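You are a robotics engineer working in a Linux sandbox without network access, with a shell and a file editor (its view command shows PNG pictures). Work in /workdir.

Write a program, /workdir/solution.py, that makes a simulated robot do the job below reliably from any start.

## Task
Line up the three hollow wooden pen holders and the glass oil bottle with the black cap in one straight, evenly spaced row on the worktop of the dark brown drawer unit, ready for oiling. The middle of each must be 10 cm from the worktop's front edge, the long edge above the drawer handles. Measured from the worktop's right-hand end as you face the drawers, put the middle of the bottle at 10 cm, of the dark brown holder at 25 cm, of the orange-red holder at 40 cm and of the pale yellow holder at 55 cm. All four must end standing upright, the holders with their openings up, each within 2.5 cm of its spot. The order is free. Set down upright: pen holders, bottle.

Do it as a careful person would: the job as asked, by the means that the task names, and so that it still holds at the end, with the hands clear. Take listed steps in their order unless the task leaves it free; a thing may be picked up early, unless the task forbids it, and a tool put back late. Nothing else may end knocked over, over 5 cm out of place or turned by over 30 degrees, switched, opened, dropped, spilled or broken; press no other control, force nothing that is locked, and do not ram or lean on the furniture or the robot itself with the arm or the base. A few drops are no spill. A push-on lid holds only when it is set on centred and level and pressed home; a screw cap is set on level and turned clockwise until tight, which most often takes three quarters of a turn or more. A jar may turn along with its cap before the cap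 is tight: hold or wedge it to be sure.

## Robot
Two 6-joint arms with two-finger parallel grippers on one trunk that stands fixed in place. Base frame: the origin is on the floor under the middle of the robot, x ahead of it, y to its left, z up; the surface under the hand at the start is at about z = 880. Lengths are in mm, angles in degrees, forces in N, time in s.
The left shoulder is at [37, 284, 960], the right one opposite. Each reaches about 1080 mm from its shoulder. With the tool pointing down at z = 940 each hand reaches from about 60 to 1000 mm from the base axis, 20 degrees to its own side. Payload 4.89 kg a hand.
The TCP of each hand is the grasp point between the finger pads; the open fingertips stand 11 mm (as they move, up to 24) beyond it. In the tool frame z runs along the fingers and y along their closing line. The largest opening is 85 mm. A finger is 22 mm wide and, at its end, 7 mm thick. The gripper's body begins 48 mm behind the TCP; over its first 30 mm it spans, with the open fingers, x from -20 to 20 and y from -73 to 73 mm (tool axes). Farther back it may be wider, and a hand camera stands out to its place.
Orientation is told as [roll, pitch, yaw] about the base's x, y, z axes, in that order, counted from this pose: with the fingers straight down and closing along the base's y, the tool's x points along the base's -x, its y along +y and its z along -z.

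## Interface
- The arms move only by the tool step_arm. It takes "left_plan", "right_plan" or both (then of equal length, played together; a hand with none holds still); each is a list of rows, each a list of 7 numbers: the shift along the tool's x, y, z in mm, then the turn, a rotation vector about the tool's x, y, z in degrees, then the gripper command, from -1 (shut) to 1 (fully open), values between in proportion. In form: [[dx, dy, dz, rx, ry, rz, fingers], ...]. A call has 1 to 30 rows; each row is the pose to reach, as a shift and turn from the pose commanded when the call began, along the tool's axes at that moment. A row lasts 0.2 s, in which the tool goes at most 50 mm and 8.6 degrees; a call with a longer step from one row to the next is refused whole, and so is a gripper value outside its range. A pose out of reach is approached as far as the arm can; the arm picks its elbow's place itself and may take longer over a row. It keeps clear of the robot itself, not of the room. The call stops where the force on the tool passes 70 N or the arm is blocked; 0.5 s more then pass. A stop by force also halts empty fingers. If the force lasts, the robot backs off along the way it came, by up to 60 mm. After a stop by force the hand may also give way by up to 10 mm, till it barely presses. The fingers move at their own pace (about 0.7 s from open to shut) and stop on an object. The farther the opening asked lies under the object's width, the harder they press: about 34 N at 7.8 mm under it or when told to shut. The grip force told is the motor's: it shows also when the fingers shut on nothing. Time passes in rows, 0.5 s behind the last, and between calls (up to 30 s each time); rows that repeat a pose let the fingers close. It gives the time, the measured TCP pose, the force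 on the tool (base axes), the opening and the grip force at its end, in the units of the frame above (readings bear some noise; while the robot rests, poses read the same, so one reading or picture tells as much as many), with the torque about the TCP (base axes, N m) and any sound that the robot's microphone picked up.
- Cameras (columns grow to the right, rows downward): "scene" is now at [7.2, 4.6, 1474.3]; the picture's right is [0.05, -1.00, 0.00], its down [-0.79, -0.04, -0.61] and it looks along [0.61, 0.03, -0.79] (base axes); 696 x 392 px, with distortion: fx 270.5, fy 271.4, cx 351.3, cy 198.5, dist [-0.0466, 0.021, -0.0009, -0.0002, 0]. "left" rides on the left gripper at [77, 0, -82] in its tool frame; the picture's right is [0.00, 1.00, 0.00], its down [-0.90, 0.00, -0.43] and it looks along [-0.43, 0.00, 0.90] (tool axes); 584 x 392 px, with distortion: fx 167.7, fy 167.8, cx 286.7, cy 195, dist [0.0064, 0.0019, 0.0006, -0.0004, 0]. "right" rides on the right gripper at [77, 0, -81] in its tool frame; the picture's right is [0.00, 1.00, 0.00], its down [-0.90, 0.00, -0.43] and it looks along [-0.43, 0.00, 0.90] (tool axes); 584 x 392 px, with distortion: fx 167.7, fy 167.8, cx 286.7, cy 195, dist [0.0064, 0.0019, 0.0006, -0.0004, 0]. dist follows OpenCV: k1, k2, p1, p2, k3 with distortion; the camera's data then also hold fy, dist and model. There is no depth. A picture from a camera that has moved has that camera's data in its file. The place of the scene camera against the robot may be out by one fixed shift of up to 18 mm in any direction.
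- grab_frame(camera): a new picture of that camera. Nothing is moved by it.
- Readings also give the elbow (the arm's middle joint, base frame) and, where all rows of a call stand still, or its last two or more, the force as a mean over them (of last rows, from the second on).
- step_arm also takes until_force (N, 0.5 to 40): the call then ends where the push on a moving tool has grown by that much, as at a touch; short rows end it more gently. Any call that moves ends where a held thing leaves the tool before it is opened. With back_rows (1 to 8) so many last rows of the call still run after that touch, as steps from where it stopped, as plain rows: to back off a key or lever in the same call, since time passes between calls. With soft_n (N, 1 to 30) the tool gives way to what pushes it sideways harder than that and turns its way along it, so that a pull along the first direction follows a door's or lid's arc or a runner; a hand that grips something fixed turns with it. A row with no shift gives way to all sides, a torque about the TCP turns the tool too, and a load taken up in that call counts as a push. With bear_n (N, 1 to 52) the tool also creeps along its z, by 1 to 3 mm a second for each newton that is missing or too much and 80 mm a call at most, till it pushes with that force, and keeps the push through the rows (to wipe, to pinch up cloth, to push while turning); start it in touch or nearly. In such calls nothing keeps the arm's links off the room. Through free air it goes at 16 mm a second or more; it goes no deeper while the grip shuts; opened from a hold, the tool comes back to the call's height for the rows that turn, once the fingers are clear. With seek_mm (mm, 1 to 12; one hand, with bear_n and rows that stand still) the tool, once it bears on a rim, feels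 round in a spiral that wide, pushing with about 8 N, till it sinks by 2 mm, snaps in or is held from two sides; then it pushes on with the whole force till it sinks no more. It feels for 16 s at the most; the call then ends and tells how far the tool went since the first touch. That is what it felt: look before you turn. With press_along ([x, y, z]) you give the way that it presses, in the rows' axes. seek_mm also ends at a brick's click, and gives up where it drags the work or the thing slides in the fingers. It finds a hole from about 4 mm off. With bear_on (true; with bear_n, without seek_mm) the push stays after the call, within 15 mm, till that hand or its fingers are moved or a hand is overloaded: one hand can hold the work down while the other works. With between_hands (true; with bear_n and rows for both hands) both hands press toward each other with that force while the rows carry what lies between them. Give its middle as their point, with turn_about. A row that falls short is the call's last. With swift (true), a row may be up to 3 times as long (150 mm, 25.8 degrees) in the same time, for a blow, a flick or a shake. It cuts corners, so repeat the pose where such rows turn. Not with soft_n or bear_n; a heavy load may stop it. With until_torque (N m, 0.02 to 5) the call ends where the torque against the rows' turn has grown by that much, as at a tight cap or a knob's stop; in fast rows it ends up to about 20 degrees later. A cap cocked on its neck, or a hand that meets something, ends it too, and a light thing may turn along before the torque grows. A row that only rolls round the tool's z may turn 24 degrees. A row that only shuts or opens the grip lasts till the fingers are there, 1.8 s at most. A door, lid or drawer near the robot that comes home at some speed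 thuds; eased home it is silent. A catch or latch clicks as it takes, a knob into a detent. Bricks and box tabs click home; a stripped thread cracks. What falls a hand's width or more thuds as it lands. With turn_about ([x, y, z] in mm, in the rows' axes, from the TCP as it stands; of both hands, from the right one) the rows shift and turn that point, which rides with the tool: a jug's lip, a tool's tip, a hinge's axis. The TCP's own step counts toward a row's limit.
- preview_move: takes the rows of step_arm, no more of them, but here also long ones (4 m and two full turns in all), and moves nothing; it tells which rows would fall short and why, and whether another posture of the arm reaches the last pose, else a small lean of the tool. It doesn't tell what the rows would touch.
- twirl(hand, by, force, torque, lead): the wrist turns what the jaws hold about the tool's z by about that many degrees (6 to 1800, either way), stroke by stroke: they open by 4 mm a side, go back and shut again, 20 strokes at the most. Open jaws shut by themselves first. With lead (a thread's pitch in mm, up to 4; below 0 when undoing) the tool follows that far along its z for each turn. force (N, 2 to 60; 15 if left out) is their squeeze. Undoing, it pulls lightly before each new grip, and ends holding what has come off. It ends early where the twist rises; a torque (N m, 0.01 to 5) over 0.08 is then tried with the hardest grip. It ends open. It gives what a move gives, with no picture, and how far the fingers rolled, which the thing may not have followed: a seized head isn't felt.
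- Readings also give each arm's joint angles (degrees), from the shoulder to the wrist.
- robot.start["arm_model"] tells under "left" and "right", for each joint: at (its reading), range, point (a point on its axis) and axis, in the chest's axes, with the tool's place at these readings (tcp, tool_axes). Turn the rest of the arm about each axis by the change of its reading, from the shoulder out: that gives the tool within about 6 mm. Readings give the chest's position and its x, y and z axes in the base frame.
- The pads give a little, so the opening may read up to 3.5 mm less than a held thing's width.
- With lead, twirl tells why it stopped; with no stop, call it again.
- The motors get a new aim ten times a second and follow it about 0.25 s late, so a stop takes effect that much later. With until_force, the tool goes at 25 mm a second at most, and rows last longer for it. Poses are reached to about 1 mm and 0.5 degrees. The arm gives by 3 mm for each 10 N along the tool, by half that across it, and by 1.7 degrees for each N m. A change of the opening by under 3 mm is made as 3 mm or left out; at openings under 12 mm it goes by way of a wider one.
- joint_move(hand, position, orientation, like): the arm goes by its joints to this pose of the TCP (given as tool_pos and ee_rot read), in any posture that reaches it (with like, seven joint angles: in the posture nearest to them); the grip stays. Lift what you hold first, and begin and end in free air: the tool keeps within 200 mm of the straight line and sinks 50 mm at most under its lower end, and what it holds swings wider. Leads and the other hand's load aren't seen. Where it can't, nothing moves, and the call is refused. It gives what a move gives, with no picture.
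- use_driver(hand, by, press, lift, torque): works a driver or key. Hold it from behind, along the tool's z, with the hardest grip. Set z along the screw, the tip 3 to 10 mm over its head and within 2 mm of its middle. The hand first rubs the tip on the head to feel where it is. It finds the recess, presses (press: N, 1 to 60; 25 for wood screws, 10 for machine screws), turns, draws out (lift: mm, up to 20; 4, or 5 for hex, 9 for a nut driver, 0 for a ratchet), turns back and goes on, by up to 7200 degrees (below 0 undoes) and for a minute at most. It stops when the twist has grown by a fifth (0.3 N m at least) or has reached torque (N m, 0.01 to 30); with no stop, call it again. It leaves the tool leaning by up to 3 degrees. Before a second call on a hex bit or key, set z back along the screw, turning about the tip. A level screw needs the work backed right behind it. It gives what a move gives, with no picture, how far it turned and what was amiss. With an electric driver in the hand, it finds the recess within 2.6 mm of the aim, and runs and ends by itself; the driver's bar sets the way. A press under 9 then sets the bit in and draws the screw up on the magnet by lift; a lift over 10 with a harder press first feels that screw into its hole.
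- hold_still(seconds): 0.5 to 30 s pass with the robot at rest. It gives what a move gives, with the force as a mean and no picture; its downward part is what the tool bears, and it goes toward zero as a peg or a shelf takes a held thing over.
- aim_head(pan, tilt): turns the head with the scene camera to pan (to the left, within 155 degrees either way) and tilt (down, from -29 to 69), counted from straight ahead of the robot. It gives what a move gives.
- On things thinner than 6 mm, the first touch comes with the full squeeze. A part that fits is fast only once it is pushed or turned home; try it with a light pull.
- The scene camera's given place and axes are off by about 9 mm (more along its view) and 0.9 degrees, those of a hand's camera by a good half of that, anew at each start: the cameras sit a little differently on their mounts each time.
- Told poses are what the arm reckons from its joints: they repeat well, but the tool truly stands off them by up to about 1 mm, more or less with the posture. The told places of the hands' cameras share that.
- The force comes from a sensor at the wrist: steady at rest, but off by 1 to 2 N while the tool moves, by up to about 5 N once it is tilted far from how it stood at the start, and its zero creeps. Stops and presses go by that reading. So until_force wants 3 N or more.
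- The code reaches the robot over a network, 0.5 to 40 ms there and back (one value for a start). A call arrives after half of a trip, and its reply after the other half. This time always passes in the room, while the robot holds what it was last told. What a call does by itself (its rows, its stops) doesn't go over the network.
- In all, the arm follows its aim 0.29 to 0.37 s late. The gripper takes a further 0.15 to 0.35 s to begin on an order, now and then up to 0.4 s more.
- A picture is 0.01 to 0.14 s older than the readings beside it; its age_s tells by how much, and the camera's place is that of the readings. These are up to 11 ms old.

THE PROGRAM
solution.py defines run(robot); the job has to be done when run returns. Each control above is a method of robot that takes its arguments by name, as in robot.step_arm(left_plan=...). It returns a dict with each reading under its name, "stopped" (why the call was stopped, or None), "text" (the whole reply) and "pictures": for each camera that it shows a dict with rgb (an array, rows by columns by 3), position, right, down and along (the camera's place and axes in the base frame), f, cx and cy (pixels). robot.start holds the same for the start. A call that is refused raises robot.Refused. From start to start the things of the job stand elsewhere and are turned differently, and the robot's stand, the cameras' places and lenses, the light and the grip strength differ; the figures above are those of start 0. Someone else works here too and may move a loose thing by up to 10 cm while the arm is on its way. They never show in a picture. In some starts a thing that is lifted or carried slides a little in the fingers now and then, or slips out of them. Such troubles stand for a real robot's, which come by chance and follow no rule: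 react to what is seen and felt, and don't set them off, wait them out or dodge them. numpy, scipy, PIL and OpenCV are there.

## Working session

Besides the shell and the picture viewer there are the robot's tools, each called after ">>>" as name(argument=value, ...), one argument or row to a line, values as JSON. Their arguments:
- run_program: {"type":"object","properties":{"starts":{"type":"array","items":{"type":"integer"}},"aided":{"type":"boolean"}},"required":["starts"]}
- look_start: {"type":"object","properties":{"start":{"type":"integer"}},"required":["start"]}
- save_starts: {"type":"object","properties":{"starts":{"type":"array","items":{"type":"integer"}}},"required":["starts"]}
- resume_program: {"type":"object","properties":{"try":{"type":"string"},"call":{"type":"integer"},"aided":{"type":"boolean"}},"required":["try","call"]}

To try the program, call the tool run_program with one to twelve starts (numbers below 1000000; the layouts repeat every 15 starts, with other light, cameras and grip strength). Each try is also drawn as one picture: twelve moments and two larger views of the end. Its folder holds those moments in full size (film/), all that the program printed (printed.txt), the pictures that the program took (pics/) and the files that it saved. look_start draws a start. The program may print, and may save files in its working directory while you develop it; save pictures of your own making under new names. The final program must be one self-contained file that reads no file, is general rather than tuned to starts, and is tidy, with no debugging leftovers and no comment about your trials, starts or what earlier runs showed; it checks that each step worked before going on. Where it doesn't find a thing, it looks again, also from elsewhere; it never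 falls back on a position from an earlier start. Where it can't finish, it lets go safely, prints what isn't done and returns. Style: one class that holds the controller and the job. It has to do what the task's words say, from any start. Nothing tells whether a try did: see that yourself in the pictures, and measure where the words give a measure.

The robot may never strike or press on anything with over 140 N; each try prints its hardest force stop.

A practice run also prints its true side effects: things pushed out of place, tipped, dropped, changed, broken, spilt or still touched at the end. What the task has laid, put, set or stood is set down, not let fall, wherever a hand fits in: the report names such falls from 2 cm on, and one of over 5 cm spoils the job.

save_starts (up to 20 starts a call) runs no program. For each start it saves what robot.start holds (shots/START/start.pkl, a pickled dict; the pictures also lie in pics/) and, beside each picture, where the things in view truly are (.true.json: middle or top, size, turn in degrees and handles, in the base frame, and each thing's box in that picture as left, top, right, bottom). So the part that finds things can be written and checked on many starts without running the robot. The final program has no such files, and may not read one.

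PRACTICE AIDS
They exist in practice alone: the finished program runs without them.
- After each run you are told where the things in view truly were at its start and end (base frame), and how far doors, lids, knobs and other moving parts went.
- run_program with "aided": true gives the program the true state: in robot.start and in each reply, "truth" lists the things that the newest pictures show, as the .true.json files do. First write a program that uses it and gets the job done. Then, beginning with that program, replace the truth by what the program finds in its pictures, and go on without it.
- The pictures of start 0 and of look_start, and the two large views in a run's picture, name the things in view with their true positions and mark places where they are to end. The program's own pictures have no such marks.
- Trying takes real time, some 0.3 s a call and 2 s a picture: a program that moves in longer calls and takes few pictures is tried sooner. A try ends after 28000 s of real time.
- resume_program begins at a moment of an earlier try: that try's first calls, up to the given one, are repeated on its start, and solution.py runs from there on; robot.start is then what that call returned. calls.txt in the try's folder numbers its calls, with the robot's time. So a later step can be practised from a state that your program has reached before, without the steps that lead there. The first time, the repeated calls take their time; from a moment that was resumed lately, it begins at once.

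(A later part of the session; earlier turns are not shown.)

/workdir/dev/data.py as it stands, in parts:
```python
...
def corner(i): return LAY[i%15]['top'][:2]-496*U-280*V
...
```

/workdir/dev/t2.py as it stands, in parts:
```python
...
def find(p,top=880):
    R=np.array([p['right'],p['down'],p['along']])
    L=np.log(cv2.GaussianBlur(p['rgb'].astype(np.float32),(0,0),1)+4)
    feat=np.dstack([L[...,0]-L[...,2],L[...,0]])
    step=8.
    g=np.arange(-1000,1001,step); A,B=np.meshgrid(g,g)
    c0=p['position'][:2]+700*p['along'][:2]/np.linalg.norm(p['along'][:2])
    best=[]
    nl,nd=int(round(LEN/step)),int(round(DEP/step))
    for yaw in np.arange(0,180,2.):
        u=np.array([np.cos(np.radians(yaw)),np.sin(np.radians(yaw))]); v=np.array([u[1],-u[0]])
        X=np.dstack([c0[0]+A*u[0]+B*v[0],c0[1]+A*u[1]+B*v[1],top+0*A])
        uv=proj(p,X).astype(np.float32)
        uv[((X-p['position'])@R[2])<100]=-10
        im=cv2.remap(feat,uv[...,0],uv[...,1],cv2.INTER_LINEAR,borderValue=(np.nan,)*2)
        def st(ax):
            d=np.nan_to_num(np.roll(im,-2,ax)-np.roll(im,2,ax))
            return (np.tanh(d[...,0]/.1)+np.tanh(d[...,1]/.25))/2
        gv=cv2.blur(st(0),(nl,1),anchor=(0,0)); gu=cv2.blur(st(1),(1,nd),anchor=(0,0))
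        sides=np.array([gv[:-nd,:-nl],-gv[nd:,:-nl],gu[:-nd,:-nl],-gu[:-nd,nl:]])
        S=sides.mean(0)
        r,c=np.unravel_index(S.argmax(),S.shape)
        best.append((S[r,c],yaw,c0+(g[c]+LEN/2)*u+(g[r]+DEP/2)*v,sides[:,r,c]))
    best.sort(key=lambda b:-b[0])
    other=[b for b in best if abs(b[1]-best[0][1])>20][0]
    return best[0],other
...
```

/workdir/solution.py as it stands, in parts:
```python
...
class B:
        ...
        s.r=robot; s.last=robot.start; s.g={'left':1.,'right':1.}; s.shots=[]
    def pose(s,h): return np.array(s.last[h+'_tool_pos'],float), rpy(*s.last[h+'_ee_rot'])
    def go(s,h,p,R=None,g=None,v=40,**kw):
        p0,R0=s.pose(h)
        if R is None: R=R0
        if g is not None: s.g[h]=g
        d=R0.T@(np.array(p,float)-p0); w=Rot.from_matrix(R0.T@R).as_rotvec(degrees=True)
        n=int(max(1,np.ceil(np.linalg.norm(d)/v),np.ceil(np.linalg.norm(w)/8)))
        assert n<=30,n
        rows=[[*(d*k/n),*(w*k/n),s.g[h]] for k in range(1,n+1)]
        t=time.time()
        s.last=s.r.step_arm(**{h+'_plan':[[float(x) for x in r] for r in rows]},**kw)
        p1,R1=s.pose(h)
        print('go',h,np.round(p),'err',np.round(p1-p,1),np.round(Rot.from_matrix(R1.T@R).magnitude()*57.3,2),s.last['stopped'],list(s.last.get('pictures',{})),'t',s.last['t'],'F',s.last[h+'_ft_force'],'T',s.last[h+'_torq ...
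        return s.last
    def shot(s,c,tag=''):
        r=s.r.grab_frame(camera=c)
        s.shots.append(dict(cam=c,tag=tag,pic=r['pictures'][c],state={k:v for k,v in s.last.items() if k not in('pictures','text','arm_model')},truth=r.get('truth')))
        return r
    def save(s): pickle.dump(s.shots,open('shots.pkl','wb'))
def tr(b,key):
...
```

```bash
cd /workdir; cat > dev/motion.py <<'E'
import pickle
import cv2
import numpy as np
from scipy.sparse.csgraph import dijkstra
from scipy.spatial.transform import Rotation

SPOTS = {"bottle": (100, 100), "brown": (250, 100), "red": (400, 100), "yellow": (550, 100)}
SIZES = {"bottle": (30, 161), "brown": (41, 102), "red": (41, 102), "yellow": (41, 102)}
CAP_HEIGHT = 153
SIDES = {"left": 1, "right": -1}
UPPER_ARM, FOREARM, ARM_OFFSET, WRIST, TOOL = 425, 392, 134, 100, 242
DOWN = np.diag([-1.0, 1.0, -1.0])
UP = np.array([0.0, 0.0, 1.0])
TRAVEL_HEIGHT, HOVER, CARRY_HEIGHT = 220, 55, 16
OPENING = {"bottle": 70, "brown": 44, "red": 44, "yellow": 44}


def norm(v):
    return np.linalg.norm(v, axis=-1)


def unit(degrees):
    a = np.radians(degrees)
    return np.stack([np.cos(a), np.sin(a)], -1)


def bearing(v):
    return np.degrees(np.arctan2(v[..., 1], v[..., 0]))


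def tool_axes(poses):
    angles = np.reshape(poses[..., 3:] * [1, -1], (-1, 2))
    turn = Rotation.from_euler("ZY", angles, degrees=True).as_matrix()
    return np.reshape(turn @ DOWN, poses.shape[:-1] + (3, 3))


def raised(pose, by):
    return pose + [0, 0, by, 0, 0]


def spread(keys, step, turn=6.0):
    keys = np.array(keys, float)
    d = np.diff(keys, axis=0)
    at = np.r_[0, np.cumsum(np.maximum(norm(d[:, :3]) / step, norm(d[:, 3:]) / turn) + 1e-6)]
    s = np.linspace(0, at[-1], int(np.ceil(at[-1])) + 1)[1:]
    return np.stack([np.interp(s, at, k) for k in keys.T], -1)


class LineUp:
    def __init__(self, robot):
        self.robot = robot
        self.now = robot.start
        chest = np.array(robot.start["chest position"])
        self.base = {h: chest + robot.start["arm_model"][h]["point"][0] for h in SIDES}
        self.opening = {h: 85.0 for h in SIDES}
        self.top, self.size = 880.0, np.array([992.0, 560.0])
        self.corner = self.axes = None
        self.things = {}
        self.shots = []
        self.truth = {}

    # ---- arm model
    def pose(self, hand):
        R = Rotation.from_euler("xyz", self.now[hand + "_ee_rot"], degrees=True).as_matrix() @ DOWN
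        p = np.array(self.now[hand + "_tool_pos"], float)
        heading = bearing(R[:, 1]) - 90
        joints = self.now[hand + "_joint angles"]
        near = SIDES[hand] * (joints[6] - joints[0])
        heading = near + (heading - near + 180) % 360 - 180
        tilt = np.degrees(np.arctan2(R[:2, 2] @ unit(heading), -R[2, 2]))
        return np.r_[p, heading, tilt]

    def posture(self, hand, poses, opening):
        side, base = SIDES[hand], self.base[hand]
        R = tool_axes(poses)
        tcp, z = poses[..., :3], R[..., 2]
        wrist = tcp - TOOL * z
        rel = wrist - base
        swing = np.radians(bearing(rel)) + side * np.arcsin(np.minimum(ARM_OFFSET / norm(rel[..., :2]), 1))
        out = np.stack([np.cos(swing), np.sin(swing), 0 * swing], -1)
        across = np.cross(UP, out)
        link = np.cross(z, across)
        square = norm(link)
        link /= square[..., None]
        inward = -side * ARM_OFFSET * across
        end = wrist - WRIST * link - inward
        r, h = np.sum((end - base) * out, -1), end[..., 2] - base[2]
        bend = np.arccos(np.clip((r * r + h * h - UPPER_ARM**2 - FOREARM**2) / (2 * UPPER_ARM * FOREARM), -1, 1))
        lean = np.arctan2(r, h) - np.arctan2(FOREARM * np.sin(bend), UPPER_ARM + FOREARM * np.cos(bend))
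        elbow = base + UPPER_ARM * (np.sin(lean)[..., None] * out + np.cos(lean)[..., None] * UP)
        roll = np.arctan2(np.sum(link * R[..., 1], -1), -np.sum(link * R[..., 0], -1))
        ok = (bend > np.radians(18)) & (bend < np.radians(150)) & (abs(roll) < np.radians(165)) & (square > 0.6)
        balls = [(base + inward + t * (elbow - base), 65) for t in np.linspace(0, 1, 7)]
        balls += [(elbow + t * (end - elbow), 65 if t in (0, 1) else 52) for t in np.linspace(0, 1, 8)]
        balls += [(elbow + inward / 2, 70), (elbow + 1.2 * inward, 70), (end + inward / 2, 55), (end + inward, 62),
                  (wrist, 62), (wrist + 60 * z, 50)]
        parts = [(0, 0, -135, 46), (0, 0, -95, 42), (0, 0, -68, 26), (77, 0, -92, 33), (45, 0, -120, 28)]
        half, tip = opening / 2, 24 - 13 * (opening / 85) ** 2
        for s in (-1, 1):
            parts += [(0, s * (half + 3), tip - 8, 12), (0, s * (half + 5), tip - 22, 13), (0, s * (half + 9), tip - 38, 16),
                      (0, s * (half + 15), tip - 56, 19), (0, s * (half / 2 + 33), -68, 21), (0, s * 35, -85, 22)]
        balls += [(tcp + R @ np.array(part[:3], float), part[3]) for part in parts]
        return ok, np.stack([c for c, _ in balls], -2), np.array([r for _, r in balls], float)

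    def clearance(self, hand, poses, opening, but=None):
        ok, centres, radii = self.posture(hand, poses, opening)
        local = (centres[..., :2] - self.corner) @ self.axes.T
        height = centres[..., 2] - self.top
        outside = norm(np.maximum(np.maximum(-local, local - self.size), 0))
        gap = np.minimum(self.size[1] - local[..., 1], np.hypot(outside, np.maximum(height, 0)))
        for name, xy in self.things.items():
            if name != but:
                radius, tall = SIZES[name]
                gap = np.minimum(gap, np.hypot(np.maximum(norm(centres[..., :2] - xy) - radius, 0), np.maximum(height - tall, 0)))
        return np.where(ok, (gap - radii).min(-1), -np.inf)

    def aloft(self, hand, poses, height=TRAVEL_HEIGHT):
        poses = np.array(poses, float)
        poses[..., 2] = np.maximum(poses[..., 2], self.top + height)
        inward = -unit(bearing(poses[..., :2] - self.base[hand][:2]))
        for _ in range(12):
            far = ~self.posture(hand, raised(poses, 15), 85)[0]
            if not far.any():
                break
            poses[..., :2] += 15 * inward * far[..., None]
        return poses

    # ---- moving
    def follow(self, hand, poses, **options):
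        poses = list(poses)
        while poses:
            part, poses = np.array(poses[:24]), poses[24:]
            p = np.array(self.now[hand + "_tool_pos"])
            R = Rotation.from_euler("xyz", self.now[hand + "_ee_rot"], degrees=True).as_matrix() @ DOWN
            turns = Rotation.from_matrix(R.T @ tool_axes(part)).as_rotvec(degrees=True)
            rows = np.c_[(part[:, :3] - p) @ R, turns, np.full(len(part), self.opening[hand] / 42.5 - 1)]
            self.now = self.robot.step_arm(**{hand + "_plan": rows.tolist()}, **options)
            self.note(self.now, hand, part[-1])
            if self.now["stopped"] or norm(self.pose(hand)[:3] - part[-1, :3]) > 12:
                return False
        return True

    def move(self, hand, keys, step=40, **options):
        poses = spread([self.pose(hand), *keys], step)
        return self.follow(hand, [*poses, poses[-1]], **options)

    def grip(self, hand, opening):
        self.opening[hand] = opening
        self.follow(hand, [self.pose(hand)])
        return self.now[hand + "_grip_width"]

    def travel(self, hand, target):
        here = self.pose(hand)
        a, b = self.aloft(hand, here), self.aloft(hand, target)
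        ways = [[a, b, target]]
        for heading in (a[3], b[3], (a[3] + b[3]) / 2):
            middle = (a[:2] + b[:2]) / 2 - self.base[hand][:2]
            via = np.r_[self.base[hand][:2] + 560 * unit(bearing(middle) - 10 * SIDES[hand]), self.top + 260, heading, 0]
            ways.append([a, via, b, target])
        gaps = [min(self.clearance(hand, spread([here, *way], 20), self.opening[hand]).min(), 15) for way in ways]
        print("  travel", hand, target.round(), np.round(gaps))
        return self.move(hand, ways[int(np.argmax(gaps))])

    def park(self, hand):
        target = np.r_[self.base[hand][:2] + [290, 0], 1250, 0, 0]
        if norm(self.pose(hand) - target) > 15:
            self.move(hand, [target]) if self.corner is None else self.travel(hand, target)

    # ---- planning
    def spot(self, name):
        return self.corner + np.array(SPOTS[name]) @ self.axes

    def grasp_pose(self, name, xy, heading, tilt, wall):
        heading, tilt, wall = np.broadcast_arrays(heading, tilt, wall)
        if name == "bottle":
            back, aside, z = 6 * np.sin(np.radians(tilt)), 0 * tilt, CAP_HEIGHT + 6 * np.cos(np.radians(tilt))
        else:
            back, aside, z = 5 * np.clip(tilt / 15, -1, 1), wall * (34 - abs(tilt) / 25), SIZES[name][1] - 8 + abs(tilt) / 9
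        at = xy - back[..., None] * unit(heading) + aside[..., None] * unit(heading + 90)
        return np.concatenate([at, np.stack([self.top + z, heading, tilt], -1)], -1)

    def route(self, hand, name, start, goal):
        grid = np.stack(np.meshgrid(np.arange(70, self.size[0] - 60, 35), np.arange(70, self.size[1] - 60, 35)), -1)
        nodes = np.vstack([start, goal, self.corner + grid.reshape(-1, 2) @ self.axes])
        far = norm(nodes - self.base[hand][:2])
        nodes = nodes[far <= max(far[0], far[1], 820)]
        a, d = nodes[:, None], nodes[None] - nodes[:, None]
        length = norm(d) + 1e-6
        cost = length + 25
        for other, xy in self.things.items():
            if other != name:
                t = np.clip(np.sum((xy - a) * d, -1) / length**2, 0, 1)
                touch = SIZES[name][0] + SIZES[other][0]
                gap = norm(a + t[..., None] * d - xy) - touch
                least = np.full(gap.shape, 12.0)
                least[0] = min(12, norm(start - xy) - touch - 0.5)
                least[:, 1] = np.minimum(least[:, 1], 8)
                wish = 70 if other == "bottle" else 45
                cost += np.where(gap < least, np.inf, length * 3 * np.clip(1 - gap / wish, 0, 1) ** 2)
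        total, before = dijkstra(cost, indices=0, return_predecessors=True)
        if not np.isfinite(total[1]):
            return None
        path = [1]
        while path[-1]:
            path.append(before[path[-1]])
        return nodes[path[::-1]]

    def carry_poses(self, name, route, pick, drop, tilt, wall, step=18):
        at = np.r_[0, np.cumsum(norm(np.diff(route, axis=0)) + 1e-6)]
        s = np.linspace(0, 1, int(max(at[-1] / step, abs(drop - pick) / 4)) + 2)
        xy = np.stack([np.interp(s * at[-1], at, k) for k in route.T], -1)
        return raised(self.grasp_pose(name, xy, pick + s * (drop - pick), tilt, wall), CARRY_HEIGHT)

    def plan(self, hand, name, goal):
        start = self.things[name]
        route = self.route(hand, name, start, goal)
        if route is None:
            return None
        turn, tilt, wall = np.meshgrid(np.arange(-150, 151, 15.0), [0, 10, 20, 30, 40, 45, -15, -30, -45.0],
                                       [1] if name == "bottle" else [1, -1], indexing="ij")
        headings, costs = [], []
        for xy in (start, goal):
            heading = bearing(xy - self.base[hand][:2]) + turn
            pose = self.grasp_pose(name, xy, heading, tilt, wall)
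            hover = raised(pose, HOVER)
            high = self.aloft(hand, hover)
            gap = self.clearance(hand, np.array([pose, hover, (hover + high) / 2, high]), OPENING[name], but=name).min(0)
            headings.append(heading)
            costs.append(np.where(gap > 6, 3 * np.clip(40 - gap, 0, 40) + abs(turn) / 8 + norm(high[..., :2] - pose[..., :2]) / 4, np.inf))
        here = self.pose(hand)
        cost = (costs[0][:, None] + costs[1][None] + abs(headings[0][:, None] - headings[1][None]) / 8
                + abs(tilt) * np.where(tilt < 0, 1.2, 0.7) + abs(headings[0][:, None] - here[3]) / 20)
        best = None
        for index in np.argsort(cost, axis=None)[:150]:
            i, j, k, m = np.unravel_index(index, cost.shape)
            if not np.isfinite(cost[i, j, k, m]) or (best and cost[i, j, k, m] >= best["cost"]):
                break
            hold = dict(pick=headings[0][i, k, m], drop=headings[1][j, k, m], tilt=tilt[i, k, m], wall=wall[i, k, m])
            gap = self.clearance(hand, self.carry_poses(name, route, **hold), 30, but=name).min()
            total = cost[i, j, k, m] + 2 * max(30 - gap, 0)
            if gap > 6 and (best is None or total < best["cost"]):
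                best = dict(cost=total, hand=hand, name=name, goal=goal, route=route, hold=hold)
        if best:
            best["cost"] += (norm(np.diff(route, axis=0)).sum() - norm(goal - start)) / 5
        return best

    # ---- development aids
    def note(self, reply, hand=None, aim=None):
        for t in reply.get("truth", []):
            for key, name in dict(walnut="brown", cherry="red", maple="yellow", bottle="bottle", worktop="top").items():
                if key in t["name"]:
                    old = self.truth.get(name)
                    self.truth[name] = t
                    if name != "top" and old and (norm(np.subtract(old["centre"], t["centre"])) > 1.5 or abs(old["tilt"] - t["tilt"]) > 1):
                        print("      truth", name, old["centre"], "->", t["centre"], "tilt", t["tilt"])
        if hand:
            n = self.now
            print("    t", n["t"], hand, aim.round(), "err", (self.pose(hand) - aim).round(1), "F", n[hand + "_ft_force"], "w", n[hand + "_grip_width"], n["stopped"] or "",
                  [l for l in n["text"].split("\n") if "sound" in l or "short" in l] or "")

    def look(self, camera, tag):
        reply = self.robot.grab_frame(camera=camera)
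        self.note(reply)
        self.shots.append(dict(cam=camera, tag=tag, pic=reply["pictures"][camera], truth=dict(self.truth), opening=dict(self.opening),
                               state={k: v for k, v in self.now.items() if k not in ("pictures", "text", "arm_model")}))
        for name in SPOTS:
            if name in self.truth:
                self.things[name] = np.array(self.truth[name]["centre"][:2])

    def transfer(self, plan):
        hand, name, hold = plan["hand"], plan["name"], plan["hold"]
        print("PLAN", hand, name, round(plan["cost"]), {k: round(float(v)) for k, v in hold.items()}, plan["route"].round().tolist())
        self.park("left" if hand == "right" else "right")
        start = self.things[name]
        pose = self.grasp_pose(name, start, hold["pick"], hold["tilt"], hold["wall"])
        self.opening[hand] = OPENING[name]
        self.travel(hand, self.aloft(hand, raised(pose, HOVER)))
        self.look(hand, "high " + name)
        if norm(self.things[name] - start) > 5:
            return
        self.move(hand, [raised(pose, HOVER)], 25)
        self.look(hand, "hover " + name)
        if norm(self.things[name] - start) > 5:
            return
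        self.move(hand, [pose], 5, until_force=5)
        self.look(hand, "down " + name)
        if norm(self.things[name] - start) < 5:
            self.grip(hand, 0)
            self.move(hand, [raised(pose, CARRY_HEIGHT)], 6)
            self.look(hand, "held " + name)
            poses = self.carry_poses(name, plan["route"], **hold)
            for k in range(1, len(poses), 8):
                if not self.follow(hand, poses[k:k + 8]):
                    self.look(hand, "lost " + name)
                    break
            self.look(hand, "carried " + name)
            self.move(hand, [raised(self.pose(hand), -CARRY_HEIGHT - 8)], 2, until_force=3.5)
            self.grip(hand, OPENING[name])
        self.move(hand, [raised(self.pose(hand), HOVER)], 15)
        self.look(hand, "placed " + name)
        self.look("scene", "placed " + name)

    def run(self):
        self.note(self.now)
        for hand in SIDES:
            self.park(hand)
        self.look("scene", "first")
        top = self.truth["top"]
        self.axes = np.array([unit(45.0), unit(-45.0)])
        self.corner = np.array(top["top"][:2]) - self.size / 2 @ self.axes
        head = np.array(top["top"]) - self.shots[0]["pic"]["position"]
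        self.now = self.robot.aim_head(pan=float(bearing(head)), tilt=45.0)
        self.look("scene", "survey")
        for hand in SIDES:
            for u, v, z, turn, tilt in ((200, 230, 300, -80, 0), (330, 230, 300, 80, 0), (330, 260, 250, 0, 30)):
                xy = self.corner + np.array([u, v]) @ self.axes
                self.travel(hand, self.aloft(hand, np.r_[xy, self.top + z, bearing(xy - self.base[hand][:2]) + turn, tilt]))
                self.look(hand, "calib")
            self.park(hand)
        for _ in range(12):
            todo = [n for n in SPOTS if norm(self.things[n] - self.spot(n)) > 10]
            if not todo:
                break
            plans = [p for p in (self.plan(h, n, self.spot(n)) for n in todo for h in SIDES) if p]
            print("plans", [(p["name"], p["hand"], round(p["cost"])) for p in plans])
            if not plans:
                break
            self.transfer(min(plans, key=lambda p: p["cost"]))
        for hand in SIDES:
            self.park(hand)
        self.look("scene", "final")
        print("RESULT", {n: (self.things[n] - self.spot(n)).round().tolist() for n in SPOTS})


def run(robot):
    job = LineUp(robot)
    try:
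        job.run()
    finally:
        pickle.dump(job.shots, open("shots.pkl", "wb"))
E
cp dev/motion.py solution.py; cd dev; cat > t3.py <<'E'
from motion import *; from data import *
import time
class R: pass
r=R(); r.start=start(0)
j=LineUp(r)
for h in SIDES:
    ok,c,rad=j.posture(h,j.pose(h),85); print(j.pose(h),ok,c[7].round(),r.start[h+'_elbow'],c[14].round())
for i in range(15):
    j.axes=np.array([U,V]); j.corner=corner(i); j.things={n:LAY[i][n][:2] for n in SPOTS}
    todo=list(SPOTS); t=time.time(); out=[]
    while todo:
        plans=[p for p in (j.plan(h,n,j.spot(n)) for n in todo for h in SIDES) if p]
        if not plans: out.append('STUCK '+str(todo)); break
        p=min(plans,key=lambda p:p['cost']); todo.remove(p['name']); j.things[p['name']]=p['goal']
        out.append(f"{p['name']}/{p['hand'][0]} c{p['cost']:.0f} "+' '.join(f'{v:.0f}' for v in p['hold'].values())+f" n{len(p['route'])}")
    print(i,round(time.time()-t,1),' | '.join(out))
E
python3 t3.py
```

```text
[ 521.2  205.8 1116.1    0.     0. ] True [  59.  420. 1385.] [57.8, 413.0, 1384.9] [ 445.  355. 1358.]
[ 536.4 -163.3 1160.     0.     0. ] True [  92. -412. 1384.] [90.1, -405.1, 1384.0] [ 472. -317. 1402.]
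0 2.3 yellow/l c3 -12 -15 0 -1 n2 | red/r c3 29 43 0 -1 n2 | brown/l c17 -18 -24 10 -1 n3 | bottle/r c18 19 42 20 1 n2
1 2.0 red/r c4 22 28 0 -1 n2 | yellow/l c10 -16 -15 10 1 n2 | brown/l c20 -22 -24 20 -1 n3 | bottle/r c21 0 42 20 1 n2
2 2.3 red/r c4 37 47 0 1 n3 | bottle/l c3 -53 -54 0 1 n2 | yellow/l c3 -13 -12 0 -1 n3 | brown/l c25 -17 -84 0 1 n3
3 2.2 yellow/l c3 -24 -12 0 -1 n2 | red/r c3 35 47 0 1 n2 | bottle/r c4 21 33 0 1 n2 | brown/l c26 -60 -83 0 -1 n3
4 2.3 red/r c11 21 43 10 1 n2 | bottle/r c12 8 42 10 1 n2 | yellow/l c17 -13 -11 20 1 n2 | brown/l c34 10 10 30 1 n3
5 2.5 red/r c4 24 43 0 -1 n2 | bottle/r c4 23 42 0 1 n2 | yellow/l c9 -0 -15 0 1 n2 | brown/l c28 -21 -69 20 -1 n3
6 2.1 yellow/l c2 -23 -12 0 -1 n2 | red/r c4 35 47 0 1 n3 | bottle/l c3 -47 -54 0 1 n2 | brown/l c28 -13 -69 10 -1 n3
7 2.1 red/l c5 -31 -22 0 1 n2 | yellow/l c10 -12 -11 10 1 n2 | bottle/r c11 15 42 10 1 n2 | brown/l c29 -34 -65 20 -1 n3
8 2.2 red/l c4 -29 -23 0 -1 n2 | bottle/r c4 15 22 0 1 n2 | yellow/l c13 -25 2 10 -1 n2 | brown/l c40 -17 -65 20 -1 n3
9 2.0 red/r c4 28 43 0 1 n3 | yellow/l c3 -17 -15 0 -1 n3 | bottle/r c4 22 27 0 1 n2 | brown/l c23 -82 -84 0 -1 n3
10 1.9 red/l c4 -27 -22 0 -1 n2 | yellow/l c6 -22 -11 0 -1 n2 | bottle/r c11 19 42 10 1 n2 | brown/l c35 -28 -65 10 -1 n3
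11 2.1 yellow/l c4 -12 -9 0 -1 n3 | brown/l c4 -32 -34 0 -1 n2 | red/l c19 -4 -5 0 1 n3 | bottle/r c21 8 32 20 1 n2
12 2.0 red/r c4 37 47 0 1 n3 | yellow/l c3 -13 -12 0 -1 n3 | bottle/r c4 21 33 0 1 n2 | brown/l c25 -17 -84 0 1 n3
13 1.9 yellow/l c3 -11 -12 0 1 n2 | red/r c3 34 47 0 1 n2 | bottle/r c4 30 48 0 1 n2 | brown/l c22 -31 -84 0 -1 n3
14 1.7 red/r c4 24 28 0 -1 n2 | yellow/l c6 -0 -15 0 1 n3 | brown/l c19 -36 -39 10 -1 n3 | bottle/r c45 -43 -18 30 1 n2
```

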